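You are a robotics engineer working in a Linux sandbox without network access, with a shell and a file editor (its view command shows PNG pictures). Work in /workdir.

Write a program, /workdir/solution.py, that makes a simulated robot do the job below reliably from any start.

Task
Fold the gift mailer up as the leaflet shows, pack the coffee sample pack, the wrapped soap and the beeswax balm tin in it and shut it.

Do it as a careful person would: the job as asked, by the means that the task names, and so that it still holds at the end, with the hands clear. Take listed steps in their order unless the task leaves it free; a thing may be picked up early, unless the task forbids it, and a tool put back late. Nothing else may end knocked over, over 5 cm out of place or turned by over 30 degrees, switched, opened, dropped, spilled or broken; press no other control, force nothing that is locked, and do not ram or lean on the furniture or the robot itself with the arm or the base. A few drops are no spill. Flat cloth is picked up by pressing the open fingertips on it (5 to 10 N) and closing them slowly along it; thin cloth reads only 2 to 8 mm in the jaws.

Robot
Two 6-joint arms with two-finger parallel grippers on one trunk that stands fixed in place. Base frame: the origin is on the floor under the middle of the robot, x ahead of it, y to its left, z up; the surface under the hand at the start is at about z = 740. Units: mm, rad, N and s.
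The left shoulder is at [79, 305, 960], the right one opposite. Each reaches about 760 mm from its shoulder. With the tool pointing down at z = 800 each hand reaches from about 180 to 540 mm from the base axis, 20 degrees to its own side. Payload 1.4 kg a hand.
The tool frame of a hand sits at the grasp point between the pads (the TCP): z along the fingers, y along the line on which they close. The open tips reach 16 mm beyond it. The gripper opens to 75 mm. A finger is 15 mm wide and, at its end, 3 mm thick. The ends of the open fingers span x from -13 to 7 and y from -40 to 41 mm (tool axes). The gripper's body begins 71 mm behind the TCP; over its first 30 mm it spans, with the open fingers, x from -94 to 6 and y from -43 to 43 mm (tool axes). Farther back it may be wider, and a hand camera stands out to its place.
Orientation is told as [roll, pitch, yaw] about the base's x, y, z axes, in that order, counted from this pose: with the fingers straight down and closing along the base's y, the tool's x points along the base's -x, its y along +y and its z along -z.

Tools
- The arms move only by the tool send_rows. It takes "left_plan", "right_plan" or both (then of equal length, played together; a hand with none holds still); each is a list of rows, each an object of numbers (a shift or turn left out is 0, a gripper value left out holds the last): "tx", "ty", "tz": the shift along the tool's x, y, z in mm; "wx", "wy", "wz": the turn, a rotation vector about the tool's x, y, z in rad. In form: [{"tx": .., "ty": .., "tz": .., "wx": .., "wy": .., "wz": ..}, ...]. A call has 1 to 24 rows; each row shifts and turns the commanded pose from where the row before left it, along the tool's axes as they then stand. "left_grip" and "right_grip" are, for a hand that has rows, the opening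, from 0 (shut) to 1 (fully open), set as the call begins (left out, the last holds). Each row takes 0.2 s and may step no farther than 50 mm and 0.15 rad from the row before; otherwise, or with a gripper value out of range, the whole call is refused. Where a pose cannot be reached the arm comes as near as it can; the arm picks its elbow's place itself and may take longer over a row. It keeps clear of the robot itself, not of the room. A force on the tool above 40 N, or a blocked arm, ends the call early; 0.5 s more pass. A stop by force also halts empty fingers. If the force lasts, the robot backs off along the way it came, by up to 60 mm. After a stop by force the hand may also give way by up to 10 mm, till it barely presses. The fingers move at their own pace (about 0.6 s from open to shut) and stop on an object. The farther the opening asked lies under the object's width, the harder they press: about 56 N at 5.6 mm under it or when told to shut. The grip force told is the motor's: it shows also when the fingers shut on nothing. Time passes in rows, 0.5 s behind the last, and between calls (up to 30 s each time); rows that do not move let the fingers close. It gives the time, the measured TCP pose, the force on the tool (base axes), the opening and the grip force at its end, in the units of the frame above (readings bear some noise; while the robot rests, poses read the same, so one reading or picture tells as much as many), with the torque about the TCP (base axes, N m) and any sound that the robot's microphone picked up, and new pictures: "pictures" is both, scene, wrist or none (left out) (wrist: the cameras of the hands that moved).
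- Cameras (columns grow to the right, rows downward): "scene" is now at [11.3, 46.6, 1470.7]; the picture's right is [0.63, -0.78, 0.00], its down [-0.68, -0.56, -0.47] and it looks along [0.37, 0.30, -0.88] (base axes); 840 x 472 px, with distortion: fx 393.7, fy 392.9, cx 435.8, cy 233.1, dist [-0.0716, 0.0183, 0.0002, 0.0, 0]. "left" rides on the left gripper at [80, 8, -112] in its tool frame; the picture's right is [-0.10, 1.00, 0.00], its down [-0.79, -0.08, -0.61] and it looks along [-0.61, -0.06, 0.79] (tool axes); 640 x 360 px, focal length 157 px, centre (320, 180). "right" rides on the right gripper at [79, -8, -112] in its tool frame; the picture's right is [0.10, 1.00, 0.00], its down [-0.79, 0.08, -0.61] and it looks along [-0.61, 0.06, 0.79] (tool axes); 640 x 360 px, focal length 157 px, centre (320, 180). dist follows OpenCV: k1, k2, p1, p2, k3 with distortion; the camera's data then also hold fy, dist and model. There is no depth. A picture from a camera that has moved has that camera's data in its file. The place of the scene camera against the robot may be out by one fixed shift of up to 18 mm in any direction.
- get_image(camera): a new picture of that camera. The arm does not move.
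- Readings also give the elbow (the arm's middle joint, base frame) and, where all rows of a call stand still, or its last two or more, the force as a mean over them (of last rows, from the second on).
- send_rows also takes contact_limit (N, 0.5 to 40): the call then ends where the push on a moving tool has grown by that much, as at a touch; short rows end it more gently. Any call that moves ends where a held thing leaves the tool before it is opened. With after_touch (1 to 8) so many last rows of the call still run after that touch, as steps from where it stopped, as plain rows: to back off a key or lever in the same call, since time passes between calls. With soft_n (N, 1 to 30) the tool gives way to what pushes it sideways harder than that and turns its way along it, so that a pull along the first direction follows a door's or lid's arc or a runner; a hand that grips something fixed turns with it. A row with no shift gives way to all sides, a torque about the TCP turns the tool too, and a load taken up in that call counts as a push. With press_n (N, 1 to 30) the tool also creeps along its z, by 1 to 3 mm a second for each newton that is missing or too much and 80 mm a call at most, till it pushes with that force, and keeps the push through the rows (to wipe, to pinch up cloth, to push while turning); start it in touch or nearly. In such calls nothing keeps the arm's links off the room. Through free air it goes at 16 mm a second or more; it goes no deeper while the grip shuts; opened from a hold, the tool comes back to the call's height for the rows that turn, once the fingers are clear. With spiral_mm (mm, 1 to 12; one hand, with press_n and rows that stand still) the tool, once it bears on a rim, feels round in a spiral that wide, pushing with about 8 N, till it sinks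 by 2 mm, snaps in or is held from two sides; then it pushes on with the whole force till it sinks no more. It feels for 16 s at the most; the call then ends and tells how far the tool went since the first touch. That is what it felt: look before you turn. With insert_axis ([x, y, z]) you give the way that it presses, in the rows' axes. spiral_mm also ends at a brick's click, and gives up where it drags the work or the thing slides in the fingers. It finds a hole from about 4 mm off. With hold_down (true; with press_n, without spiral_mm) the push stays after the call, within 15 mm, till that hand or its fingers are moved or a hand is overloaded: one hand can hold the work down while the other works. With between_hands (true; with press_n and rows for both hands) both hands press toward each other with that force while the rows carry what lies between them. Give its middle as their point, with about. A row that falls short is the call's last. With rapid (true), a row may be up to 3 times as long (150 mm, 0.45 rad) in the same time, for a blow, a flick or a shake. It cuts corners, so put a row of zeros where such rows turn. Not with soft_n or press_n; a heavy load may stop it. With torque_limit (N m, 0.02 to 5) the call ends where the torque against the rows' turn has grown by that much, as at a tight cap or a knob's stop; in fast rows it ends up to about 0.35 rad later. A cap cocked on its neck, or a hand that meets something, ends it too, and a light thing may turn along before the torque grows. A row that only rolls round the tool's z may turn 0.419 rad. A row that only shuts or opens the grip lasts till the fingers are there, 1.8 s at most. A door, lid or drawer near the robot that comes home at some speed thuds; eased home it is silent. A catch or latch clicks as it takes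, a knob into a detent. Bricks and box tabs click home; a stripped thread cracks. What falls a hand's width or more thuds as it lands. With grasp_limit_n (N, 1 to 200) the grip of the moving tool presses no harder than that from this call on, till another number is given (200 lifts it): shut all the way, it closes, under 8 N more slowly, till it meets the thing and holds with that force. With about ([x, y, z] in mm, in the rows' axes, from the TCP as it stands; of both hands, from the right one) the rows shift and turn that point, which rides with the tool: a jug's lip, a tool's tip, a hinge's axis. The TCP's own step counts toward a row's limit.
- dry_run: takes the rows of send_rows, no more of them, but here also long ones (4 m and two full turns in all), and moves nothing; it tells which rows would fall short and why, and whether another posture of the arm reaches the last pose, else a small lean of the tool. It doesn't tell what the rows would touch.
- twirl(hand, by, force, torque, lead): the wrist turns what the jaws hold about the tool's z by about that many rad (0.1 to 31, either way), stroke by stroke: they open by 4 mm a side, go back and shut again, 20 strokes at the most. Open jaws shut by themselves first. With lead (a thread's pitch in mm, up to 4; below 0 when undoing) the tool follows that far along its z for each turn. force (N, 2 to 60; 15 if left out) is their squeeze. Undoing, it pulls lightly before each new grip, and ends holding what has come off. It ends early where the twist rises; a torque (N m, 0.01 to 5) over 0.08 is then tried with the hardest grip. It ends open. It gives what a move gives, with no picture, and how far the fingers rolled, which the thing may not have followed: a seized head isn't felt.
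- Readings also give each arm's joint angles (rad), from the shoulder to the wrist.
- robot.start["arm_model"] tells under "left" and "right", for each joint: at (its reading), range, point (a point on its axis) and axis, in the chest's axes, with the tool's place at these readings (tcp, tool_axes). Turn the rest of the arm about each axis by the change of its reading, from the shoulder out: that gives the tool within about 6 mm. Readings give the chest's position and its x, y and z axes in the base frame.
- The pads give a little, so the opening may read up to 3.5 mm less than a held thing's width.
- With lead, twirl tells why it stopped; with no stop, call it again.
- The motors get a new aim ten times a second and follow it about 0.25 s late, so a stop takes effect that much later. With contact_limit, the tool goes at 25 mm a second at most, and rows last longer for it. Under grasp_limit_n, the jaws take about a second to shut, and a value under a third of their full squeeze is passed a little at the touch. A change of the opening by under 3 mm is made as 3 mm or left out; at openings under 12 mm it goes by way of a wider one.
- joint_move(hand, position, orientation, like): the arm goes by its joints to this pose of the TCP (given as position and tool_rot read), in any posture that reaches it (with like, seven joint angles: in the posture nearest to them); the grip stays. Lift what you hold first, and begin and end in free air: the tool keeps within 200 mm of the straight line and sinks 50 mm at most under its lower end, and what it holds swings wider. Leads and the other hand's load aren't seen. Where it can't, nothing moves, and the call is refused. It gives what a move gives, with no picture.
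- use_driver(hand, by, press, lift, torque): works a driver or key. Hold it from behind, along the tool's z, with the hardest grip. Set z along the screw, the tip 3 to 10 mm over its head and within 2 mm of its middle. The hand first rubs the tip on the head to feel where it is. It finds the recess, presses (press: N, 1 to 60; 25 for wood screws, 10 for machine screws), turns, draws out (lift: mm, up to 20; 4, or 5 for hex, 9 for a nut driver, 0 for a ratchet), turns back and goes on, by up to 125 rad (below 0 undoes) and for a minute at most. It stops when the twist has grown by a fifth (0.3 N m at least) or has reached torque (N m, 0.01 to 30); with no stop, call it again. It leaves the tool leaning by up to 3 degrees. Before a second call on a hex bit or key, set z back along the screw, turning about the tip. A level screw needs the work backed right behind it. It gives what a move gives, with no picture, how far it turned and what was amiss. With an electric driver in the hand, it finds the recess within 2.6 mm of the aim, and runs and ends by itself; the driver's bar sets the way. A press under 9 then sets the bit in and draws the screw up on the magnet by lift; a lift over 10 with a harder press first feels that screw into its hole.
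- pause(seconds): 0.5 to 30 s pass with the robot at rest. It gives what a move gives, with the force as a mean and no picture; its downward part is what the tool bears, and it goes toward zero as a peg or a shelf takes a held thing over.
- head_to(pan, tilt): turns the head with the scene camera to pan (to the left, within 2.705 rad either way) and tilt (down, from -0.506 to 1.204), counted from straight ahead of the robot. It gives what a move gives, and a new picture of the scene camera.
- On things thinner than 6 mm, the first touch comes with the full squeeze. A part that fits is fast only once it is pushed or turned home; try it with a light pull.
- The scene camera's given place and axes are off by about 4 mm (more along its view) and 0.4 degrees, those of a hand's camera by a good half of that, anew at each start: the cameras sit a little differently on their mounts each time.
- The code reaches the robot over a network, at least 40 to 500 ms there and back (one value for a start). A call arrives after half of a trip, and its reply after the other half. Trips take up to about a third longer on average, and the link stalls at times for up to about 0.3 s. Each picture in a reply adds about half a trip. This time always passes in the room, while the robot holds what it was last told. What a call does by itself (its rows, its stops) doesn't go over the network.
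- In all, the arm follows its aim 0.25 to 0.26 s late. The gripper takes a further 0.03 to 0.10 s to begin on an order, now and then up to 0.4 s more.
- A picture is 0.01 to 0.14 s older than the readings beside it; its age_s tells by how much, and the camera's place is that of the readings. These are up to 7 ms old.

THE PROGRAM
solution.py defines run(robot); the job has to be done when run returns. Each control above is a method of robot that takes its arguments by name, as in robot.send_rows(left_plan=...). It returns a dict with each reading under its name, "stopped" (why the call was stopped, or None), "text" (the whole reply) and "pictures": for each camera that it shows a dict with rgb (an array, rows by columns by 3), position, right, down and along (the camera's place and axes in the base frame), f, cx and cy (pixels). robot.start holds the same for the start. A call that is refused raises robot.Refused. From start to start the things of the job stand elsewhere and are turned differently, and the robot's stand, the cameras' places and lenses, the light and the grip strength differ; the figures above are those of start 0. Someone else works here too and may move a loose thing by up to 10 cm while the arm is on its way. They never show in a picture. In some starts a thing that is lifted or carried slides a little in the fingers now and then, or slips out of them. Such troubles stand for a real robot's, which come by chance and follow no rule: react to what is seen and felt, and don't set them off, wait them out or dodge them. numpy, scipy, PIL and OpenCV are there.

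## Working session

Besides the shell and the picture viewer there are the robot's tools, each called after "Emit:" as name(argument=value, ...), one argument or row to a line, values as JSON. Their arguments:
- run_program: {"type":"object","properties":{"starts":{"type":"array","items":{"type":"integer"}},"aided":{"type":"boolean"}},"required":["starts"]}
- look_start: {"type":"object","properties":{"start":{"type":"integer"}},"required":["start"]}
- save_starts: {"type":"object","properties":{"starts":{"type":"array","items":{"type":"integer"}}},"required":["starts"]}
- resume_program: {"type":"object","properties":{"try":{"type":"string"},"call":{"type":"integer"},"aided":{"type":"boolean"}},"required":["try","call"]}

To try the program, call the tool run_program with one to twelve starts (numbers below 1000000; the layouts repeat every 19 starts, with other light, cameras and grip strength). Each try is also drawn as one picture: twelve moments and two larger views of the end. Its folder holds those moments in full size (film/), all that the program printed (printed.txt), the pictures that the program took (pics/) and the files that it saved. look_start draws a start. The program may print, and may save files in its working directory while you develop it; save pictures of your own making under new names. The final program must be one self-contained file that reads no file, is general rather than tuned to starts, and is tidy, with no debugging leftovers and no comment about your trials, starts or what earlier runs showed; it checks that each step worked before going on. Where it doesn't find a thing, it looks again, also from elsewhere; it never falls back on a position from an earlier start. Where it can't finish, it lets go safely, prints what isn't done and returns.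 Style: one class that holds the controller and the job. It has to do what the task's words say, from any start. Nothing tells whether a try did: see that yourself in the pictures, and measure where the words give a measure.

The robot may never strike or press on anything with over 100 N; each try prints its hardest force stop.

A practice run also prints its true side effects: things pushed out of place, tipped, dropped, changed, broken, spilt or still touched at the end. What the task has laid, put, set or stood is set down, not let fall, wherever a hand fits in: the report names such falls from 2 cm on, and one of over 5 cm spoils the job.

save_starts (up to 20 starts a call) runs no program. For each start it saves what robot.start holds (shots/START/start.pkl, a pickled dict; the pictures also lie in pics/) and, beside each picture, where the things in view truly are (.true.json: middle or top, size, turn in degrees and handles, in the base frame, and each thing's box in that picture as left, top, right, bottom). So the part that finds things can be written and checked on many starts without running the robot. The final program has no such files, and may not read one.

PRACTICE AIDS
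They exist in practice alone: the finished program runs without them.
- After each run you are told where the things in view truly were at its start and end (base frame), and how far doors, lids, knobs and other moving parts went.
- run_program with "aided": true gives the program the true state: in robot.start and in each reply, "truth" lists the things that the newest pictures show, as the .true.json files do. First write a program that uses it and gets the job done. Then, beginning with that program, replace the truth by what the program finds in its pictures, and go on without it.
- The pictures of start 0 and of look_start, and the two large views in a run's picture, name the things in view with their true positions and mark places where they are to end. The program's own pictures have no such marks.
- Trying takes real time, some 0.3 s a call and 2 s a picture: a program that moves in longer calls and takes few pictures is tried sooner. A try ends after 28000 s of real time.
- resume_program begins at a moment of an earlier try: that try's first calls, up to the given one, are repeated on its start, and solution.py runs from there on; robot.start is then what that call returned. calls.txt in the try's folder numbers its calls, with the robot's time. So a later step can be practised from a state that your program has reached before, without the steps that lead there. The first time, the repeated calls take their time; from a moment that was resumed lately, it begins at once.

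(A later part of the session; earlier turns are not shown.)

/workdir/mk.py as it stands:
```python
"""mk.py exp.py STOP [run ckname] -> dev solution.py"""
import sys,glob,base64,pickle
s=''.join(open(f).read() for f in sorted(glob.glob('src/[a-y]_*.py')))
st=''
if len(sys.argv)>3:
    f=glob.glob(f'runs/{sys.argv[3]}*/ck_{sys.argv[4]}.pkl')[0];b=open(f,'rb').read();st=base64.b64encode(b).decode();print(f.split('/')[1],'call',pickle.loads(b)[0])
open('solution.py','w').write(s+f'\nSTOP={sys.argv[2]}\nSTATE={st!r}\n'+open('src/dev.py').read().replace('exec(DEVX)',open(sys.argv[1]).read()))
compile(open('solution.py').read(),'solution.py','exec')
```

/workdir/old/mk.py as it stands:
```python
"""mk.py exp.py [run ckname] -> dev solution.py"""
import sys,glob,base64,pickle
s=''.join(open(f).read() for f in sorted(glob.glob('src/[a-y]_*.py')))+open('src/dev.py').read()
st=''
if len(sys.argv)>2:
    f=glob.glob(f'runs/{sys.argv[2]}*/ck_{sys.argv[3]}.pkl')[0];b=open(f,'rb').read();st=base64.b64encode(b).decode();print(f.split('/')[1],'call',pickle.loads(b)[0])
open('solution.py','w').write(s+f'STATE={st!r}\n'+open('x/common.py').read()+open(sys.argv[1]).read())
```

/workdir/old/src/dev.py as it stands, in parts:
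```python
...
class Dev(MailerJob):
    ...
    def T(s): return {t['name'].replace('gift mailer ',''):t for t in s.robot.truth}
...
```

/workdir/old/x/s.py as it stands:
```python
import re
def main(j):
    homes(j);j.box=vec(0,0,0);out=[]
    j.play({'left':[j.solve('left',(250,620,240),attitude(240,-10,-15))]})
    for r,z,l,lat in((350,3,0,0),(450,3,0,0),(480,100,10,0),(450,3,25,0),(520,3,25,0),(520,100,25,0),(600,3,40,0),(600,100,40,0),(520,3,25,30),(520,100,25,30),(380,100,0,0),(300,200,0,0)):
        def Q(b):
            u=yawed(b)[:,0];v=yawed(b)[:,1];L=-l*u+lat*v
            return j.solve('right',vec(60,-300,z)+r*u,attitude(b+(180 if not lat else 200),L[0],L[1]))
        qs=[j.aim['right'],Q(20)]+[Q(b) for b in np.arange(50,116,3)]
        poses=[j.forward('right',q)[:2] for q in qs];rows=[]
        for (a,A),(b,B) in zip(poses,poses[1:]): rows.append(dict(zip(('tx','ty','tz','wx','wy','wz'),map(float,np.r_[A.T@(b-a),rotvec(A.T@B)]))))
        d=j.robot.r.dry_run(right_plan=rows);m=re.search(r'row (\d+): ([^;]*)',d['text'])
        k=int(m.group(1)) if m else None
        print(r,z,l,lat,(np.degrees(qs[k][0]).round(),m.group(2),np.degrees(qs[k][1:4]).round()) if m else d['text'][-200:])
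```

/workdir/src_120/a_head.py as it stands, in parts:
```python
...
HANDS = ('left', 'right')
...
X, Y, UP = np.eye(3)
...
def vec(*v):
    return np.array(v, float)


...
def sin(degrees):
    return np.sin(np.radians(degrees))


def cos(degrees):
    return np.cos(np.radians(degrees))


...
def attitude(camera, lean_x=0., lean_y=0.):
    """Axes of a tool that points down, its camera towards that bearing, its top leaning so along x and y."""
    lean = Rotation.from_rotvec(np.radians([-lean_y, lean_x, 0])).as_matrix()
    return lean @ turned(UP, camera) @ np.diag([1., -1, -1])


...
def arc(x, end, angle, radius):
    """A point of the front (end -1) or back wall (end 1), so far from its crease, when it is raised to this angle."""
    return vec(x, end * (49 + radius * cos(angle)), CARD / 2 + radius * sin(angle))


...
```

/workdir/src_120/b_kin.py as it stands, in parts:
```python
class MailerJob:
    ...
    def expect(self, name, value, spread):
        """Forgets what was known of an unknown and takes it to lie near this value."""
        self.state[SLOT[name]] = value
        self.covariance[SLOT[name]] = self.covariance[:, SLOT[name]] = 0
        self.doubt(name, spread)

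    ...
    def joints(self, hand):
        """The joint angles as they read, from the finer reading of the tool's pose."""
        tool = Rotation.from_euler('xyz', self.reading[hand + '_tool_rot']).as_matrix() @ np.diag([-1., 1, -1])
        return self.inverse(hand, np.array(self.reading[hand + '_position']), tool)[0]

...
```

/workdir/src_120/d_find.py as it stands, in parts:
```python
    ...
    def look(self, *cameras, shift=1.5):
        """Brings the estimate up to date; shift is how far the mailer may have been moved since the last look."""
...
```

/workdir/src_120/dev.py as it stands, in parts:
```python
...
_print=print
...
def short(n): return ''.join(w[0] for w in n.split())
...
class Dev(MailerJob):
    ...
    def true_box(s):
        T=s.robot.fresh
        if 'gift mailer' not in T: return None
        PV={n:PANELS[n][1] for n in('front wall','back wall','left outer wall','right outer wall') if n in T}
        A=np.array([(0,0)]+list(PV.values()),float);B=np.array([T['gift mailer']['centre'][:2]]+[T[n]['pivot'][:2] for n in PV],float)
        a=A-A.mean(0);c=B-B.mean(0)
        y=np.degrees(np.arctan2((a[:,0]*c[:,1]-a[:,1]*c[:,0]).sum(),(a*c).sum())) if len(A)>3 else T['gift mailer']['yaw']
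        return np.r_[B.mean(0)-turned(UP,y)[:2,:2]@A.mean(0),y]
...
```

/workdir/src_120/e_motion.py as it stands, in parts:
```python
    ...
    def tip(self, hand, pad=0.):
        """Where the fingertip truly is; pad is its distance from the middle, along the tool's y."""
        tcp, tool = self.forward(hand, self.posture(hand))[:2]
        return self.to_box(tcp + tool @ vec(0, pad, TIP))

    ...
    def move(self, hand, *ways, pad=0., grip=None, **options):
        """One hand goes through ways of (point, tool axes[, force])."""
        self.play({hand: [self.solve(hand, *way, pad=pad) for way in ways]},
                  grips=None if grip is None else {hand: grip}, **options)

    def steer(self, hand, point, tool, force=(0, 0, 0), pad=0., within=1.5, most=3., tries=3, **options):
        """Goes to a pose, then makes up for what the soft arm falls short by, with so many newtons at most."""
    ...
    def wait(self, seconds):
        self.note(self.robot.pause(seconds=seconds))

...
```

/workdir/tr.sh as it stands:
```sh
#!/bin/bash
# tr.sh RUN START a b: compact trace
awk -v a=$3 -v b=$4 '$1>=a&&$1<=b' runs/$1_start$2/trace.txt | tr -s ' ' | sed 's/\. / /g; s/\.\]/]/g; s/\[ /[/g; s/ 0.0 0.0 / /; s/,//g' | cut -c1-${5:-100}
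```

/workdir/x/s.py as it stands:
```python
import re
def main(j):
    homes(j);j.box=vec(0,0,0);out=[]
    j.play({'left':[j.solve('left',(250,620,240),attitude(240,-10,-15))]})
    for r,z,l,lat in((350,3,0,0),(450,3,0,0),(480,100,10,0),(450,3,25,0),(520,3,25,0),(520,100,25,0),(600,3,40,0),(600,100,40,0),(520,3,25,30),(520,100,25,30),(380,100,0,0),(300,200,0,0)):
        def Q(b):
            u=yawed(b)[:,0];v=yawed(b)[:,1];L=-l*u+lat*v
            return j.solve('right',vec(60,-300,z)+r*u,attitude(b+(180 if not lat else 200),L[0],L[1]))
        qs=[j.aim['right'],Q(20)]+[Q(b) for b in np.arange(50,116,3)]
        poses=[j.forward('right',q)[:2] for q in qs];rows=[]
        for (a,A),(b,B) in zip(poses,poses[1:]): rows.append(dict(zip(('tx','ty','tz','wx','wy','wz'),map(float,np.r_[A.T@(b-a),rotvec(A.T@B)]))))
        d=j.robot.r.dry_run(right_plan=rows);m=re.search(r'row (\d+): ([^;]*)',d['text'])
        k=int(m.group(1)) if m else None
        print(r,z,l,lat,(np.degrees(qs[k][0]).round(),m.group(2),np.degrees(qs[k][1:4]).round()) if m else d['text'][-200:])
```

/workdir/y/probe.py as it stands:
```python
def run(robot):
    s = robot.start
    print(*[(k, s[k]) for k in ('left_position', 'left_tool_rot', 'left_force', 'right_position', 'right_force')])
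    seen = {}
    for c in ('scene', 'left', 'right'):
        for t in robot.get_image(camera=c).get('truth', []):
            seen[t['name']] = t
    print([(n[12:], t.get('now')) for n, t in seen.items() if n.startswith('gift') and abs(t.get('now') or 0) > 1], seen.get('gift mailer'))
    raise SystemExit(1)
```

```bash
cd /workdir && cp y/probe.py solution.py; ./tr.sh 125 3969 120 134
```

```text
121 l [28 265 79] r [24 -13 26] [-5.0 -4.8 0.8] [0.1 -2.0 8.0]
124 l [28 266 6] r [24 -11 25] [-4.9 -5.4 3.3] [-0.6 -1.8 8.5]
126 l [26 109 153] r [24 -11 25] [1.7 2.5 0.1] [0.2 -0.4 8.2]
128 l [25 109 153] r [24 -11 25] [1.3 2.2 0.3] [0.6 -2.0 8.5]
129 l [26 218 11] r [24 -11 25] [-2.4 -1.9 1.2] [1.5 -1.7 8.0]
131 l [33 101 25] r [25 -15 24] [-4.4 5.2 7.6] [-1.4 -7.1 10.1]
133 l [31 83 44] r [25 -15 24] [-1.7 5.0 3.4] [0.1 -2.6 8.0]
```

Emit:
resume_program(
  try="121_start3969",
  call=104,
  aided=true,
)

```text
start 3969: the program crashed; ended at 166 s after 3 calls; force stops 0; side effects: parcel box front is still touched; picture: runs/126_start3969/film.png
truly, at the start (base frame, mm): gift mailer middle [367.0, 133.0, 741.0], turned -81.0 degrees; coffee sample pack middle [437.0, -128.0, 756.0], turned -81.0 degrees; gift mailer inside top [371.0, 134.0, 743.0], turned -81.0 degrees; wrapped soap middle [351.0, -141.0, 756.0], turned -81.0 degrees; beeswax balm tin middle [279.0, -152.0, 756.0], turned -81.0 degrees; gift mailer front wall middle [293.0, 122.0, 741.0], turned to 0.0 degrees (shut 90.0, open 0.0); goods board middle [363.0, -139.0, 744.0], turned -81.0 degrees; gift mailer right front ear middle [310.0, 17.0, 741.0], turned to -0.0 degrees (shut 90.0, open 0.0); gift mailer right inner wall middle [393.0, -39.0, 741.0], turned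 to 0.0 degrees (shut 90.0, open 0.0); gift mailer right outer wall middle [384.0, 19.0, 741.0], turned to -0.0 degrees (shut 90.0, open 0.0); gift mailer left front ear middle [278.0, 227.0, 741.0], turned to -0.0 degrees (shut 90.0, open 0.0); gift mailer back wall middle [442.0, 144.0, 741.0], turned to -0.0 degrees (shut 90.0, open 0.0); gift mailer right wall top middle [389.0, -10.0, 741.0], turned to -0.0 degrees (shut 90.0, open 0.0); gift mailer left outer wall middle [349.0, 247.0, 741.0], turned to -0.0 degrees (shut 90.0, open 0.0); gift mailer right back ear middle [456.0, 39.0, 741.0], turned to 0.0 degrees (shut 90.0, open 0.0); gift mailer left wall top middle [345.0, 276.0, 741.0], turned to -0.0 degrees (shut 90.0, open 0.0)
truly, at the end (base frame, mm): gift mailer middle [369.0, 172.0, 741.0], turned 6.0 degrees; coffee sample pack middle [437.0, -128.0, 756.0], turned -81.0 degrees; gift mailer inside top [369.0, 176.0, 743.0], turned 6.0 degrees; wrapped soap middle [351.0, -141.0, 756.0], turned -81.0 degrees; beeswax balm tin middle [279.0, -152.0, 756.0], turned -81.0 degrees; gift mailer front wall middle [373.0, 144.0, 758.0], turned to 140.7 degrees (shut 90.0, open 0.0); gift mailer tuck flap middle [345.0, 389.0, 751.0], turned to 25.0 degrees (shut 90.0, open 0.0); gift mailer right front ear middle [478.0, 153.0, 760.0], turned to -8.9 degrees (shut 90.0, open 0.0); gift mailer right outer wall middle [484.0, 185.0, 742.0], turned to 0.0 degrees (shut 90.0, open 0.0); gift mailer back wall middle [361.0, 248.0, 742.0], turned to 0.1 degrees (shut 90.0, open 0.0); gift mailer right wall top middle [513.0, 189.0, 742.0], turned to -0.0 degrees (shut 90.0, open 0.0); gift mailer lid middle [353.0, 321.0, 742.0], turned to -0.0 degrees (shut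 90.0, open 0.0); gift mailer left front ear middle [268.0, 129.0, 760.0], turned to -8.9 degrees (shut 90.0, open 0.0); gift mailer right back ear middle [466.0, 258.0, 742.0], turned to 0.1 degrees (shut 90.0, open 0.0); gift mailer right lid wing middle [448.0, 332.0, 742.0], turned to 0.1 degrees (shut 90.0, open 0.0); gift mailer left outer wall middle [255.0, 159.0, 742.0], turned to 0.0 degrees (shut 90.0, open 0.0)
truly, parts that move: gift mailer front wall turns from 90 (shut) to 0 (open) degrees: 0 at the start, 0 to 140.7 on the way, 140.7 at the end; gift mailer right front ear turns from 90 (shut) to 0 (open) degrees: -0 at the start, -8.9 to -0 on the way, -8.9 at the end; gift mailer right inner wall turns from 90 (shut) to 0 (open) degrees: 0 at the start, 0 to 0 on the way, -0 at the end; gift mailer right outer wall turns from 90 (shut) to 0 (open) degrees: -0 at the start, -0 to 0.1 on the way, 0 at the end; gift mailer left front ear turns from 90 (shut) to 0 (open) degrees: -0 at the start, -8.9 to -0 on the way, -8.9 at the end; gift mailer back wall turns from 90 (shut) to 0 (open) degrees: -0 at the start, -0.1 to 0.1 on the way, 0.1 at the end; gift mailer right wall top turns from 90 (shut) to 0 (open) degrees: -0 at the start, -0 to -0 on the way, -0 at the end; gift mailer left outer wall turns from 90 (shut) to 0 (open) degrees: -0 at the start, -0 to 0.1 on the way, 0 at the end
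('left_position', [370.3, 455.4, 758.2]) ('left_tool_rot', [-0.817, -0.026, 0.127]) ('left_force', [-0.4, -0.6, 0.2]) ('right_position', [398.2, 146.8, 775.6]) ('right_force', [0.1, -1.4, 7.9])
[('front wall', 140.7), ('tuck flap', 25.0), ('right front ear', -8.9), ('left front ear', -8.9)] {'name': 'gift mailer', 'centre': [369.0, 172.0, 741.0], 'size': [176.0, 98.0, 3.0], 'yaw': 6.0, 'tilt': 0, 'foot_top_z': [740.0, 743.0]}
```

Emit:
resume_program(
  try="121_start3969",
  call=105,
  aided=true,
)

```text
start 3969: the program crashed; ended at 170 s after 3 calls; force stops 0; side effects: parcel box front is still touched; parcel box flap is still touched; picture: runs/127_start3969/film.png
truly, at the start (base frame, mm): gift mailer middle [367.0, 133.0, 741.0], turned -81.0 degrees; coffee sample pack middle [437.0, -128.0, 756.0], turned -81.0 degrees; gift mailer inside top [371.0, 134.0, 743.0], turned -81.0 degrees; wrapped soap middle [351.0, -141.0, 756.0], turned -81.0 degrees; beeswax balm tin middle [279.0, -152.0, 756.0], turned -81.0 degrees; gift mailer front wall middle [293.0, 122.0, 741.0], turned to 0.0 degrees (shut 90.0, open 0.0); goods board middle [363.0, -139.0, 744.0], turned -81.0 degrees; gift mailer right front ear middle [310.0, 17.0, 741.0], turned to -0.0 degrees (shut 90.0, open 0.0); gift mailer right inner wall middle [393.0, -39.0, 741.0], turned to 0.0 degrees (shut 90.0, open 0.0); gift mailer right outer wall middle [384.0, 19.0, 741.0], turned to -0.0 degrees (shut 90.0, open 0.0); gift mailer left front ear middle [278.0, 227.0, 741.0], turned to -0.0 degrees (shut 90.0, open 0.0); gift mailer back wall middle [442.0, 144.0, 741.0], turned to -0.0 degrees (shut 90.0, open 0.0); gift mailer right wall top middle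 [389.0, -10.0, 741.0], turned to -0.0 degrees (shut 90.0, open 0.0); gift mailer left outer wall middle [349.0, 247.0, 741.0], turned to -0.0 degrees (shut 90.0, open 0.0); gift mailer right back ear middle [456.0, 39.0, 741.0], turned to 0.0 degrees (shut 90.0, open 0.0); gift mailer left wall top middle [345.0, 276.0, 741.0], turned to -0.0 degrees (shut 90.0, open 0.0)
truly, at the end (base frame, mm): gift mailer middle [369.0, 172.0, 741.0], turned 6.0 degrees; coffee sample pack middle [437.0, -128.0, 756.0], turned -81.0 degrees; gift mailer inside top [369.0, 176.0, 743.0], turned 6.0 degrees; wrapped soap middle [351.0, -141.0, 756.0], turned -81.0 degrees; beeswax balm tin middle [279.0, -152.0, 756.0], turned -81.0 degrees; gift mailer front wall middle [373.0, 144.0, 758.0], turned to 140.9 degrees (shut 90.0, open 0.0); gift mailer tuck flap middle [356.0, 289.0, 873.0], turned to 39.8 degrees (shut 90.0, open 0.0); gift mailer right front ear middle [478.0, 153.0, 760.0], turned to -9.3 degrees (shut 90.0, open 0.0); gift mailer right outer wall middle [484.0, 185.0, 742.0], turned to 0.0 degrees (shut 90.0, open 0.0); gift mailer lid middle [357.0, 284.0, 807.0], turned to 49.9 degrees (shut 90.0, open 0.0); gift mailer back wall middle [361.0, 246.0, 752.0], turned to 22.6 degrees (shut 90.0, open 0.0); gift mailer right lid wing middle [452.0, 295.0, 807.0], turned to 0.1 degrees (shut 90.0, open 0.0); gift mailer right wall top middle [513.0, 189.0, 742.0], turned to -0.0 degrees (shut 90.0, open 0.0); gift mailer right back ear middle [467.0, 256.0, 751.0], turned to 0.1 degrees (shut 90.0, open 0.0); gift mailer left front ear middle [268.0, 129.0, 760.0], turned to -9.3 degrees (shut 90.0, open 0.0); gift mailer left outer wall middle [255.0, 159.0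, 742.0], turned to 0.0 degrees (shut 90.0, open 0.0)
truly, parts that move: gift mailer front wall turns from 90 (shut) to 0 (open) degrees: 0 at the start, 0 to 140.9 on the way, 140.9 at the end; gift mailer right front ear turns from 90 (shut) to 0 (open) degrees: -0 at the start, -9.3 to -0 on the way, -9.3 at the end; gift mailer right inner wall turns from 90 (shut) to 0 (open) degrees: 0 at the start, 0 to 0 on the way, 0 at the end; gift mailer right outer wall turns from 90 (shut) to 0 (open) degrees: -0 at the start, -0 to -0 on the way, 0 at the end; gift mailer left front ear turns from 90 (shut) to 0 (open) degrees: -0 at the start, -9.3 to -0 on the way, -9.3 at the end; gift mailer back wall turns from 90 (shut) to 0 (open) degrees: -0 at the start, -0 to 22.6 on the way, 22.6 at the end; gift mailer right wall top turns from 90 (shut) to 0 (open) degrees: -0 at the start, -0 to -0 on the way, -0 at the end; gift mailer left outer wall turns from 90 (shut) to 0 (open) degrees: -0 at the start, -0 to -0 on the way, 0 at the end
('left_position', [385.7, 295.6, 911.2]) ('left_tool_rot', [-0.818, -0.009, 0.12]) ('left_force', [3.3, 3.9, 0.1]) ('right_position', [398.2, 146.8, 775.5]) ('right_force', [0.4, -1.0, 8.1])
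[('front wall', 140.9), ('tuck flap', 39.8), ('right front ear', -9.3), ('lid', 49.9), ('back wall', 22.6), ('left front ear', -9.3)] {'name': 'gift mailer', 'centre': [369.0, 172.0, 741.0], 'size': [176.0, 98.0, 3.0], 'yaw': 6.0, 'tilt': 0, 'foot_top_z': [740.0, 743.0]}
```

```bash
cd /workdir && cp solution_120.py solution.py; python - <<'E'
import cv2,glob,numpy as np
ims=[]
for r in ('126','127'):
    for c in ('left','scene'):
        f=glob.glob(f'runs/{r}_start3969/pics/*_{c}.png')[0];im=cv2.imread(f)
        im=cv2.resize(im[40:260,160:480] if c=='left' else im[120:340,240:560],(640,440));cv2.putText(im,f[5:],(5,20),0,.6,(0,255,255),2);ims.append(im)
cv2.imwrite('v/a.png',np.vstack([np.hstack(ims[i:i+2]) for i in (0,2)]))
E
```

```text
(no output)
```

View /workdir/v/a.png

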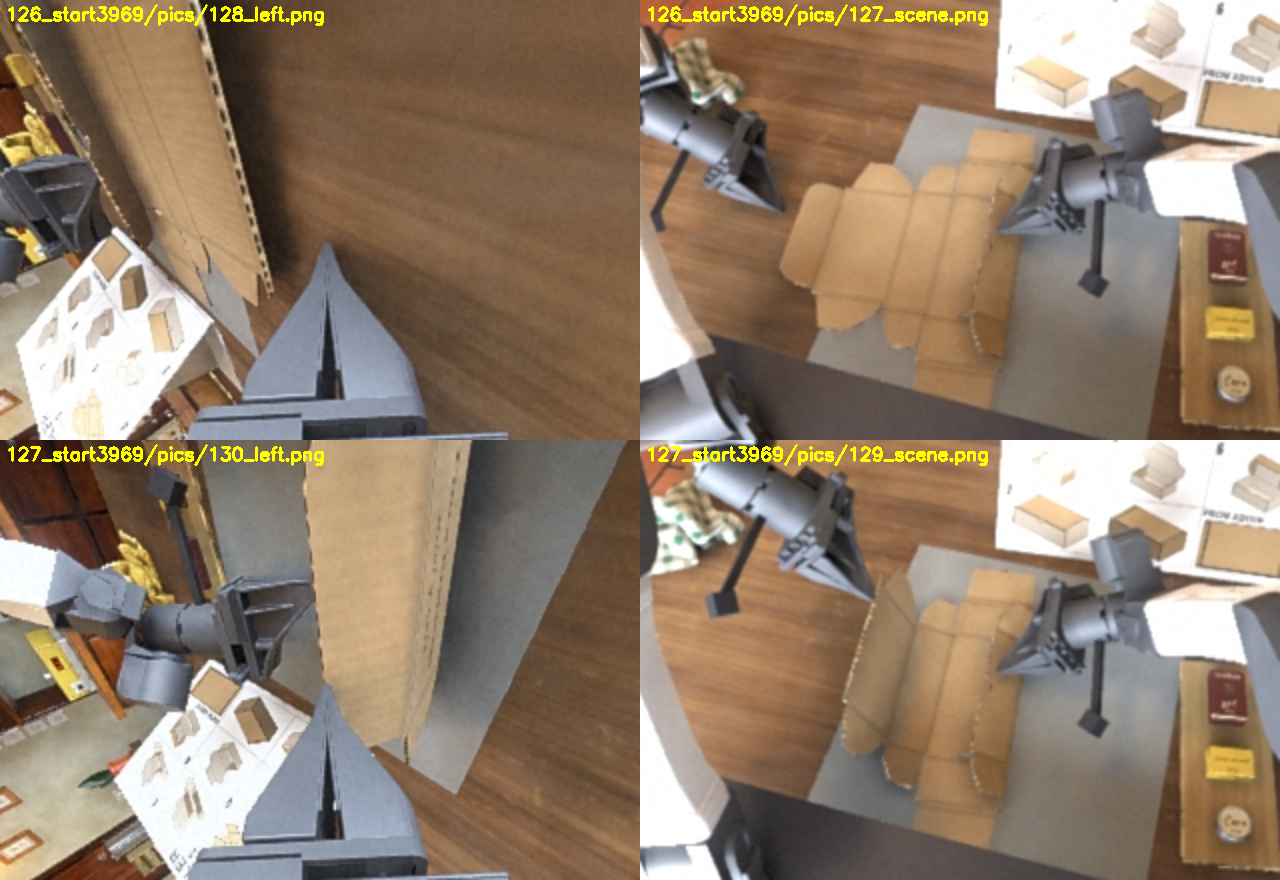

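```bash
cd /workdir && cat src/f_place.py | head -120; grep -n "STAGES" -A14 src/a_head.py | head -50
```

```text
    # ---- Bringing the mailer to where it can be worked on

    def footprint(self, angles=None, below=np.inf):
        """Points of the mailer's edges up to this height, as seen from above: complex numbers in its own frame."""
        frames, rim = list((self.frames() if angles is None else panel_frames(angles)).values()), self.rim[::3]
        points = np.array([frames[int(panel)][0][:, :2] @ (x, y) + frames[int(panel)][1] for x, y, _, _, panel, _ in rim])
        return level(points[points[:, 2] < below])

    def clearance(self, poses, points, things=('board', 'leaflet')):
        """How far these points of the mailer stay from the other things on the table, for each of its poses."""
        places = poses[..., :1] + 1j * poses[..., 1:2] + points * np.exp(1j * np.radians(poses[..., 2:]))
        cells = self.cells(places)
        cells = tuple(np.clip(np.round(part), 0, 300).astype(int) for part in (cells.real, cells.imag))
        return np.min([self.free[thing][cells] for thing in things], (0, -1))

    def station(self, stage):
        """The pose for a stage that is nearest to its best one while the mailer and the worksites round it are free."""
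        best, least, most, worksites, _ = STATIONS[stage]
        poses = np.stack(np.meshgrid(*np.linspace(least, most, 11).T), -1).reshape(-1, 3)
        room = self.clearance(poses, np.r_[self.footprint(), worksites])
        return poses[np.argmax(np.minimum(room, 16) - .15 * np.linalg.norm((poses - best) * (1, 1, 3), axis=1))]

    def route(self, goal):
        """Poses by way of which the mailer gets to the goal, with a detour where it would brush something."""
        start, points = self['box'], self.footprint()
        turn = (goal[2] - start[2] + 180) % 360 - 180
        middle = complex(points.real.max() + points.real.min(), points.imag.max() + points.imag.min()) / 2
        first, last = (complex(x, y) + middle * np.exp(1j * np.radians(yaw)) for x, y, yaw in (start, goal))
        shares = np.linspace(0, 1, 41)
        ticks = np.arange(-150, 151, 15)
        detours = (ticks[:, None] + 1j * ticks).reshape(-1, 1)
        options = []
        for delay in (0, .15):
            yaws = start[2] + turn * np.clip((shares - delay) / (1 - 2 * delay), 0, 1)
            places = first + (last - first) * shares + detours * np.minimum(np.minimum(shares, 1 - shares) / .15, 1)
            places -= middle * np.exp(1j * np.radians(yaws))
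            options.append(np.stack(np.broadcast_arrays(places.real, places.imag, yaws), -1))
        options = np.concatenate(options)
        room = self.clearance(options, points)
        cramped = (np.maximum(np.minimum(np.linspace(room[0, 0], room[0, -1], 41) - 3, 22) - room, 0) ** 2).mean(1)
        astray = (np.maximum(330 - options[..., 0], 0) + np.maximum(options[..., 1] - 290, 0)).mean(1)
        length = np.linalg.norm(np.diff(options[..., :2], axis=1), axis=2).sum(1)
        return options[np.argmin(cramped + .2 * astray + .03 * length)]

    def bring(self, stage):
        """Moves the mailer to its station for a stage, unless it is well enough placed."""
        _, least, most, worksites, _ = STATIONS[stage]
        goal = self.station(stage)
        for strokes in range(12):
            self.state[SLOT['box']][2] -= 360 * np.round((self['box'][2] - goal[2]) / 360)
            outside = np.abs(self['box'] - np.clip(self['box'], least, most)) * (1, 1, 3)
            room, best_room = self.clearance(np.array([self['box'], goal]), np.r_[self.footprint(), worksites])
            if outside.max() < 3 + strokes and room > min(best_room, 14) - 6 - strokes:
                return
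            self.attempt('move the mailer', self.carry if self['front wall'] > 60 else self.drag, self.route(goal))
            self.survey()
        raise Setback('the mailer does not get to where it is worked on')

    def along(self, poses, make):
        """What make() gives with the mailer at each of these poses."""
        here, results = self['box'], []
        try:
            for pose in poses:
                self.state[SLOT['box']] = pose
                results.append(make())
        finally:
            self.state[SLOT['box']] = here
        return results

    def polar(self, hand, point):
        """Distance and bearing, in the mailer's axes, of a point from an arm's foot."""
        offset = point - self.to_box(self.chain[hand]['points'][0])
        return np.hypot(*offset[:2]), np.degrees(np.arctan2(offset[1], offset[0]))

    def reaching(self, hand, point, aside):
        """Axes of a tool that leans back as far as its reach demands, its camera aside or towards the arm's foot."""
        distance, bearing = self.polar(hand, point)
        lean = np.clip((distance - 420) / 5, 5, 45 if aside else 30)
        camera = 180 if not aside else 90 if hand == 'left' else -90
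        return attitude(bearing + camera, -lean * cos(bearing), -lean * sin(bearing))

    def drag_points(self, poses):
        """Two flat spots of the blank, far apart, which the hands reach at all these poses. None where there are none."""
        flat = [index for index, (turn, _) in enumerate(self.frames().values()) if turn[2, 2] > .997]
        grid = np.array([(x, y) for x in range(-180, 181, 30) for y in range(-75, 230, 30)], float)
        around = grid[:, None] + [(-13, -13), (-13, 13), (13, -13), (13, 13), (0, 0)]
        options = {hand: [] for hand in HANDS}
        for point in np.c_[grid, np.full(len(grid), CARD)][np.isin(self.panel_at(around), flat).all(1)]:
            places = np.array(self.along(poses, lambda: self.to_world(point)))
            for hand, side in zip(HANDS, (1, -1)):
                if places[:, 0].min() < 275 or side * (places[:, 1].mean() - poses[:, 1].mean()) < -40:
                    continue
                reach = max(self.along(poses, lambda: self.polar(hand, point)[0]))
                commands, rooms = zip(*self.along(poses, lambda: self.command(
                    hand, point, self.reaching(hand, point, reach > 570), (0, 0, -6))))
                if min(rooms) > 7:
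                    worth = side * places[:, 1].mean() - .5 * max(reach - 520, 0) - .3 * abs(places[:, 0].mean() - 380)
                    options[hand].append((worth, point, reach > 570, commands))
        pairs = [(left, right) for left in options['left'] for right in options['right']
                 if 130 < np.linalg.norm(left[1] - right[1]) < 290]
        for pair in sorted(pairs, key=lambda pair: -pair[0][0] - pair[1][0]):
            if min(map(self.arm_gap, pair[0][3], pair[1][3])) > 30:
                return {hand: option[1:3] for hand, option in zip(HANDS, pair)}

    def drag(self, route):
        """Slides the flat blank along the first part of a route, with a fingertip of each hand pressed on it.
        The tips slip a little on the card, so they go somewhat farther than the blank has to."""
        route = route[0] + 1.25 * (route - route[0])
        run = np.cumsum(np.linalg.norm(np.diff(route, axis=0) * (.25, .25, 1), axis=1))
        for most in (75, 50, 25):
            poses = route[:2 + np.searchsorted(run, run[-1] / np.ceil(run[-1] / most) - .01)]
            spots = self.drag_points(poses[np.linspace(0, len(poses) - 1, 4).astype(int)])
            if spots:
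                break
        else:
            raise Setback('the hands do not both reach the blank')

        def way(hand, height=0., force=(0, 0, 0)):
            point, aside = spots[hand]
```

```bash
cd /workdir && cat > y/scoop_t.py <<'E'
def main(j):
    j.aim={h:j.joints(h) for h in HANDS}
    j.expect('front wall',140,4)
    for e in('left front ear','right front ear'): j.expect(e,-8,5)
    def way(end, angle, radius, lean, push=0., height=0.):
        slant = np.interp(angle, (40, 70, 110, 134, 140), (40, 70, 92, 112, 130))
        return arc(28, end, angle, radius) + height * UP+(0,ERR,0), attitude(180, 0, end * lean), push * vec(0, -end * sin(slant), cos(slant))
    def back(*v): return [way(1,*x) for x in v]
    def peek():
        j.robot.get_image(camera='scene');T=j.robot.fresh
        _print(j.tip('left').round(),j.true_box().round(),*[f"{short(n)}={T[n]['now']:.0f}" for n in ('front wall','back wall','lid','tuck flap') if n in T])
    j.move('left', *back((1, 218, 42, 0, 70)), grip=0)
    j.look('left',shift=4)
    j.steer('left', *way(1, 1, 218, 45), step=25, within=2)
    j.move('left', *back(*PATH),step=25)
    j.wait(2);peek()
    j.move('left', *back((50, 172, 45, .5), (30, 178, 50), (3, 170, 60)), step=25);peek()
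    j.move('left', *back((4, 100, 60), (7, 42, 60, .5)), step=20);peek()
    j.move('left', *back((25, 42, 60, 1.5), (40, 42, 60, 2.5)), step=15);peek()
    raise SystemExit(1)
PATH=(1.5, 178, 45), (10, 176, 45), (30, 174, 45, .5), (50, 171, 45, .7), (70, 166, 45, 1)
E
(cat y/scoop_t.py; echo ERR=6) > y/s.py; python mk.py y/s.py 7 125 70
```

```text
125_start3969 call 70
```

Emit:
resume_program(
  try="121_start3969",
  call=104,
  aided=true,
)

```text
start 3969: the program crashed; ended at 181 s after 13 calls; force stops 0; side effects: parcel box front is still touched; parcel box lid is still touched; picture: runs/128_start3969/film.png
truly, at the start (base frame, mm): gift mailer middle [367.0, 133.0, 741.0], turned -81.0 degrees; coffee sample pack middle [437.0, -128.0, 756.0], turned -81.0 degrees; gift mailer inside top [371.0, 134.0, 743.0], turned -81.0 degrees; wrapped soap middle [351.0, -141.0, 756.0], turned -81.0 degrees; beeswax balm tin middle [279.0, -152.0, 756.0], turned -81.0 degrees; gift mailer front wall middle [293.0, 122.0, 741.0], turned to 0.0 degrees (shut 90.0, open 0.0); goods board middle [363.0, -139.0, 744.0], turned -81.0 degrees; gift mailer right front ear middle [310.0, 17.0, 741.0], turned to -0.0 degrees (shut 90.0, open 0.0); gift mailer right inner wall middle [393.0, -39.0, 741.0], turned to 0.0 degrees (shut 90.0, open 0.0); gift mailer right outer wall middle [384.0, 19.0, 741.0], turned to -0.0 degrees (shut 90.0, open 0.0); gift mailer left front ear middle [278.0, 227.0, 741.0], turned to -0.0 degrees (shut 90.0, open 0.0); gift mailer back wall middle [442.0, 144.0, 741.0], turned to -0.0 degrees (shut 90.0, open 0.0); gift mailer right wall top middle [389.0, -10.0, 741.0], turned to -0.0 degrees (shut 90.0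, open 0.0); gift mailer left outer wall middle [349.0, 247.0, 741.0], turned to -0.0 degrees (shut 90.0, open 0.0); gift mailer right back ear middle [456.0, 39.0, 741.0], turned to 0.0 degrees (shut 90.0, open 0.0); gift mailer left wall top middle [345.0, 276.0, 741.0], turned to -0.0 degrees (shut 90.0, open 0.0)
truly, at the end (base frame, mm): gift mailer middle [370.0, 171.0, 741.0], turned 6.0 degrees; coffee sample pack middle [437.0, -128.0, 756.0], turned -81.0 degrees; gift mailer inside top [370.0, 175.0, 743.0], turned 6.0 degrees; wrapped soap middle [351.0, -141.0, 756.0], turned -81.0 degrees; beeswax balm tin middle [279.0, -152.0, 756.0], turned -81.0 degrees; gift mailer front wall middle [373.0, 143.0, 757.0], turned to 142.4 degrees (shut 90.0, open 0.0); gift mailer lid middle [359.0, 285.0, 817.0], turned to 2.4 degrees (shut 90.0, open 0.0); gift mailer back wall middle [364.0, 237.0, 761.0], turned to 47.8 degrees (shut 90.0, open 0.0); gift mailer right lid wing middle [455.0, 295.0, 818.0], turned to 0.1 degrees (shut 90.0, open 0.0); gift mailer right front ear middle [478.0, 149.0, 760.0], turned to -12.4 degrees (shut 90.0, open 0.0); gift mailer right back ear middle [469.0, 247.0, 760.0], turned to 0.1 degrees (shut 90.0, open 0.0); gift mailer right outer wall middle [485.0, 182.0, 742.0], turned to 0.1 degrees (shut 90.0, open 0.0); gift mailer tuck flap middle [355.0, 320.0, 876.0], turned to 26.2 degrees (shut 90.0, open 0.0); gift mailer right wall top middle [514.0, 185.0, 742.0], turned to -0.0 degrees (shut 90.0, open 0.0); gift mailer left lid wing middle [263.0, 276.0, 818.0], turned to 0.1 degrees (shut 90.0, open 0.0); gift mailer left front ear middle [268.0, 129.0, 760.0], turned to -12.4 degrees (shut 90.0, open 0.0)
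truly, parts that move: gift mailer front wall turns from 90 (shut) to 0 (open) degrees: 0 at the start, 0 to 142.4 on the way, 142.4 at the end; gift mailer right front ear turns from 90 (shut) to 0 (open) degrees: -0 at the start, -12.4 to -0 on the way, -12.4 at the end; gift mailer right inner wall turns from 90 (shut) to 0 (open) degrees: 0 at the start, 0 to 0 on the way, -0 at the end; gift mailer right outer wall turns from 90 (shut) to 0 (open) degrees: -0 at the start, -0 to 0.1 on the way, 0.1 at the end; gift mailer left front ear turns from 90 (shut) to 0 (open) degrees: -0 at the start, -12.4 to -0 on the way, -12.4 at the end; gift mailer back wall turns from 90 (shut) to 0 (open) degrees: -0 at the start, -0 to 53.9 on the way, 47.8 at the end; gift mailer right wall top turns from 90 (shut) to 0 (open) degrees: -0 at the start, -0 to -0 on the way, -0 at the end; gift mailer left outer wall turns from 90 (shut) to 0 (open) degrees: -0 at the start, -0 to -0 on the way, 0 at the end
[ 27. 113. 156.] [369. 173.   6.] fw=141 bw=54 l=12 tf=34
[ 29. 220.   9.] [369. 173.   6.] fw=141 bw=25 l=1 tf=26
[ 35. 107.  22.] [370. 171.   6.] fw=142 bw=36 l=4 tf=26
[33. 87. 44.] [370. 171.   6.] fw=142 bw=48 l=2 tf=26
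```

```bash
cd /workdir && (cat y/scoop_t.py; echo ERR=-6) > y/s.py; python mk.py y/s.py 7 125 70
```

```text
125_start3969 call 70
```

Emit:
resume_program(
  try="121_start3969",
  call=104,
  aided=true,
)

```text
start 3969: the program crashed; ended at 181 s after 13 calls; force stops 0; side effects: parcel box front is still touched; parcel box back is still touched; parcel box lid is still touched; picture: runs/129_start3969/film.png
truly, at the start (base frame, mm): gift mailer middle [367.0, 133.0, 741.0], turned -81.0 degrees; coffee sample pack middle [437.0, -128.0, 756.0], turned -81.0 degrees; gift mailer inside top [371.0, 134.0, 743.0], turned -81.0 degrees; wrapped soap middle [351.0, -141.0, 756.0], turned -81.0 degrees; beeswax balm tin middle [279.0, -152.0, 756.0], turned -81.0 degrees; gift mailer front wall middle [293.0, 122.0, 741.0], turned to 0.0 degrees (shut 90.0, open 0.0); goods board middle [363.0, -139.0, 744.0], turned -81.0 degrees; gift mailer right front ear middle [310.0, 17.0, 741.0], turned to -0.0 degrees (shut 90.0, open 0.0); gift mailer right inner wall middle [393.0, -39.0, 741.0], turned to 0.0 degrees (shut 90.0, open 0.0); gift mailer right outer wall middle [384.0, 19.0, 741.0], turned to -0.0 degrees (shut 90.0, open 0.0); gift mailer left front ear middle [278.0, 227.0, 741.0], turned to -0.0 degrees (shut 90.0, open 0.0); gift mailer back wall middle [442.0, 144.0, 741.0], turned to -0.0 degrees (shut 90.0, open 0.0); gift mailer right wall top middle [389.0, -10.0, 741.0], turned to -0.0 degrees (shut 90.0, open 0.0); gift mailer left outer wall middle [349.0, 247.0, 741.0], turned to -0.0 degrees (shut 90.0, open 0.0); gift mailer right back ear middle [456.0, 39.0, 741.0], turned to 0.0 degrees (shut 90.0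, open 0.0); gift mailer left wall top middle [345.0, 276.0, 741.0], turned to -0.0 degrees (shut 90.0, open 0.0)
truly, at the end (base frame, mm): gift mailer middle [373.0, 165.0, 741.0], turned 4.0 degrees; coffee sample pack middle [437.0, -128.0, 756.0], turned -81.0 degrees; gift mailer inside top [373.0, 169.0, 743.0], turned 4.0 degrees; wrapped soap middle [351.0, -141.0, 756.0], turned -81.0 degrees; beeswax balm tin middle [279.0, -152.0, 756.0], turned -81.0 degrees; gift mailer front wall middle [375.0, 137.0, 757.0], turned to 144.0 degrees (shut 90.0, open 0.0); gift mailer lid middle [365.0, 274.0, 822.0], turned to 0.0 degrees (shut 90.0, open 0.0); gift mailer back wall middle [368.0, 230.0, 763.0], turned to 53.5 degrees (shut 90.0, open 0.0); gift mailer right lid wing middle [461.0, 281.0, 823.0], turned to 0.1 degrees (shut 90.0, open 0.0); gift mailer right front ear middle [480.0, 141.0, 761.0], turned to -15.9 degrees (shut 90.0, open 0.0); gift mailer right back ear middle [474.0, 237.0, 762.0], turned to 0.1 degrees (shut 90.0, open 0.0); gift mailer right outer wall middle [488.0, 174.0, 742.0], turned to 0.0 degrees (shut 90.0, open 0.0); gift mailer tuck flap middle [363.0, 306.0, 883.0], turned to 26.1 degrees (shut 90.0, open 0.0); gift mailer right wall top middle [517.0, 176.0, 742.0], turned to -0.0 degrees (shut 90.0, open 0.0); gift mailer left front ear middle [270.0, 125.0, 761.0], turned to -15.9 degrees (shut 90.0, open 0.0); gift mailer left lid wing middle [269.0, 267.0, 823.0], turned to 0.1 degrees (shut 90.0, open 0.0)
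truly, parts that move: gift mailer front wall turns from 90 (shut) to 0 (open) degrees: 0 at the start, 0 to 144 on the way, 144 at the end; gift mailer right front ear turns from 90 (shut) to 0 (open) degrees: -0 at the start, -15.9 to -0 on the way, -15.9 at the end; gift mailer right inner wall turns from 90 (shut) to 0 (open) degrees: 0 at the start, 0 to 0 on the way, -0 at the end; gift mailer right outer wall turns from 90 (shut) to 0 (open) degrees: -0 at the start, -0 to -0 on the way, 0 at the end; gift mailer left front ear turns from 90 (shut) to 0 (open) degrees: -0 at the start, -15.9 to -0 on the way, -15.9 at the end; gift mailer back wall turns from 90 (shut) to 0 (open) degrees: -0 at the start, -0 to 60 on the way, 53.5 at the end; gift mailer right wall top turns from 90 (shut) to 0 (open) degrees: -0 at the start, -0 to -0 on the way, -0 at the end; gift mailer left outer wall turns from 90 (shut) to 0 (open) degrees: -0 at the start, -0 to -0 on the way, 0 at the end
[ 27. 101. 156.] [369. 172.   6.] fw=142 bw=60 l=12 tf=31
[ 30. 209.  11.] [369. 172.   6.] fw=142 bw=28 l=1 tf=26
[42. 94. 30.] [373. 166.   4.] fw=143 bw=40 l=4 tf=26
[36. 72. 41.] [373. 165.   4.] fw=144 bw=54 l=0 tf=26
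```

```bash
cd /workdir && cp solution_120.py solution.py
```

```text
(no output)
```

```bash
cd /workdir && (cat y/scoop_t.py; echo ERR=3; echo 'PATH=(1.5, 189, 45), (10, 185, 45), (30, 178, 45, .5), (50, 172, 45, .7), (70, 166, 45, 1)') > y/s.py; python mk.py y/s.py 7 125 70
```

```text
125_start3969 call 70
```

Emit:
resume_program(
  try="121_start3969",
  call=104,
  aided=true,
)

```text
start 3969: the program crashed; ended at 181 s after 13 calls; force stops 0; side effects: parcel box front is still touched; parcel box lid is still touched; picture: runs/130_start3969/film.png
truly, at the start (base frame, mm): gift mailer middle [367.0, 133.0, 741.0], turned -81.0 degrees; coffee sample pack middle [437.0, -128.0, 756.0], turned -81.0 degrees; gift mailer inside top [371.0, 134.0, 743.0], turned -81.0 degrees; wrapped soap middle [351.0, -141.0, 756.0], turned -81.0 degrees; beeswax balm tin middle [279.0, -152.0, 756.0], turned -81.0 degrees; gift mailer front wall middle [293.0, 122.0, 741.0], turned to 0.0 degrees (shut 90.0, open 0.0); goods board middle [363.0, -139.0, 744.0], turned -81.0 degrees; gift mailer right front ear middle [310.0, 17.0, 741.0], turned to -0.0 degrees (shut 90.0, open 0.0); gift mailer right inner wall middle [393.0, -39.0, 741.0], turned to 0.0 degrees (shut 90.0, open 0.0); gift mailer right outer wall middle [384.0, 19.0, 741.0], turned to -0.0 degrees (shut 90.0, open 0.0); gift mailer left front ear middle [278.0, 227.0, 741.0], turned to -0.0 degrees (shut 90.0, open 0.0); gift mailer back wall middle [442.0, 144.0, 741.0], turned to -0.0 degrees (shut 90.0, open 0.0); gift mailer right wall top middle [389.0, -10.0, 741.0], turned to -0.0 degrees (shut 90.0, open 0.0); gift mailer left outer wall middle [349.0, 247.0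, 741.0], turned to -0.0 degrees (shut 90.0, open 0.0); gift mailer right back ear middle [456.0, 39.0, 741.0], turned to 0.0 degrees (shut 90.0, open 0.0); gift mailer left wall top middle [345.0, 276.0, 741.0], turned to -0.0 degrees (shut 90.0, open 0.0)
truly, at the end (base frame, mm): gift mailer middle [371.0, 169.0, 741.0], turned 5.0 degrees; coffee sample pack middle [437.0, -128.0, 756.0], turned -81.0 degrees; gift mailer inside top [370.0, 173.0, 743.0], turned 5.0 degrees; wrapped soap middle [351.0, -141.0, 756.0], turned -81.0 degrees; beeswax balm tin middle [279.0, -152.0, 756.0], turned -81.0 degrees; gift mailer front wall middle [373.0, 141.0, 757.0], turned to 142.8 degrees (shut 90.0, open 0.0); gift mailer lid middle [361.0, 283.0, 817.0], turned to 5.3 degrees (shut 90.0, open 0.0); gift mailer back wall middle [365.0, 236.0, 761.0], turned to 46.5 degrees (shut 90.0, open 0.0); gift mailer right lid wing middle [456.0, 292.0, 818.0], turned to 0.1 degrees (shut 90.0, open 0.0); gift mailer right front ear middle [479.0, 146.0, 761.0], turned to -13.3 degrees (shut 90.0, open 0.0); gift mailer right back ear middle [471.0, 244.0, 760.0], turned to 0.1 degrees (shut 90.0, open 0.0); gift mailer right outer wall middle [485.0, 179.0, 742.0], turned to 0.1 degrees (shut 90.0, open 0.0); gift mailer tuck flap middle [358.0, 317.0, 877.0], turned to 26.2 degrees (shut 90.0, open 0.0); gift mailer right wall top middle [515.0, 182.0, 742.0], turned to 0.0 degrees (shut 90.0, open 0.0); gift mailer left front ear middle [269.0, 128.0, 761.0], turned to -13.3 degrees (shut 90.0, open 0.0); gift mailer left lid wing middle [265.0, 275.0, 818.0], turned to 0.1 degrees (shut 90.0, open 0.0)
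truly, parts that move: gift mailer front wall turns from 90 (shut) to 0 (open) degrees: 0 at the start, 0 to 142.8 on the way, 142.8 at the end; gift mailer right front ear turns from 90 (shut) to 0 (open) degrees: -0 at the start, -13.3 to -0 on the way, -13.3 at the end; gift mailer right inner wall turns from 90 (shut) to 0 (open) degrees: 0 at the start, 0 to 0 on the way, -0 at the end; gift mailer right outer wall turns from 90 (shut) to 0 (open) degrees: -0 at the start, -0 to 0.1 on the way, 0.1 at the end; gift mailer left front ear turns from 90 (shut) to 0 (open) degrees: -0 at the start, -13.3 to -0 on the way, -13.3 at the end; gift mailer back wall turns from 90 (shut) to 0 (open) degrees: -0 at the start, -0 to 51.9 on the way, 46.5 at the end; gift mailer right wall top turns from 90 (shut) to 0 (open) degrees: -0 at the start, -0 to -0 on the way, 0 at the end; gift mailer left outer wall turns from 90 (shut) to 0 (open) degrees: -0 at the start, -0 to -0 on the way, 0 at the end
[ 27. 110. 157.] [369. 172.   7.] fw=141 bw=52 l=17 tf=34
[ 30. 217.  10.] [369. 172.   7.] fw=141 bw=24 l=5 tf=26
[ 37. 103.  24.] [371. 169.   5.] fw=142 bw=32 l=12 tf=26
[33. 82. 39.] [371. 169.   5.] fw=143 bw=47 l=5 tf=26
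```

```bash
cd /workdir && (cat y/scoop_t.py; echo ERR=-12) > y/s.py; python mk.py y/s.py 7 125 70
```

```text
125_start3969 call 70
```

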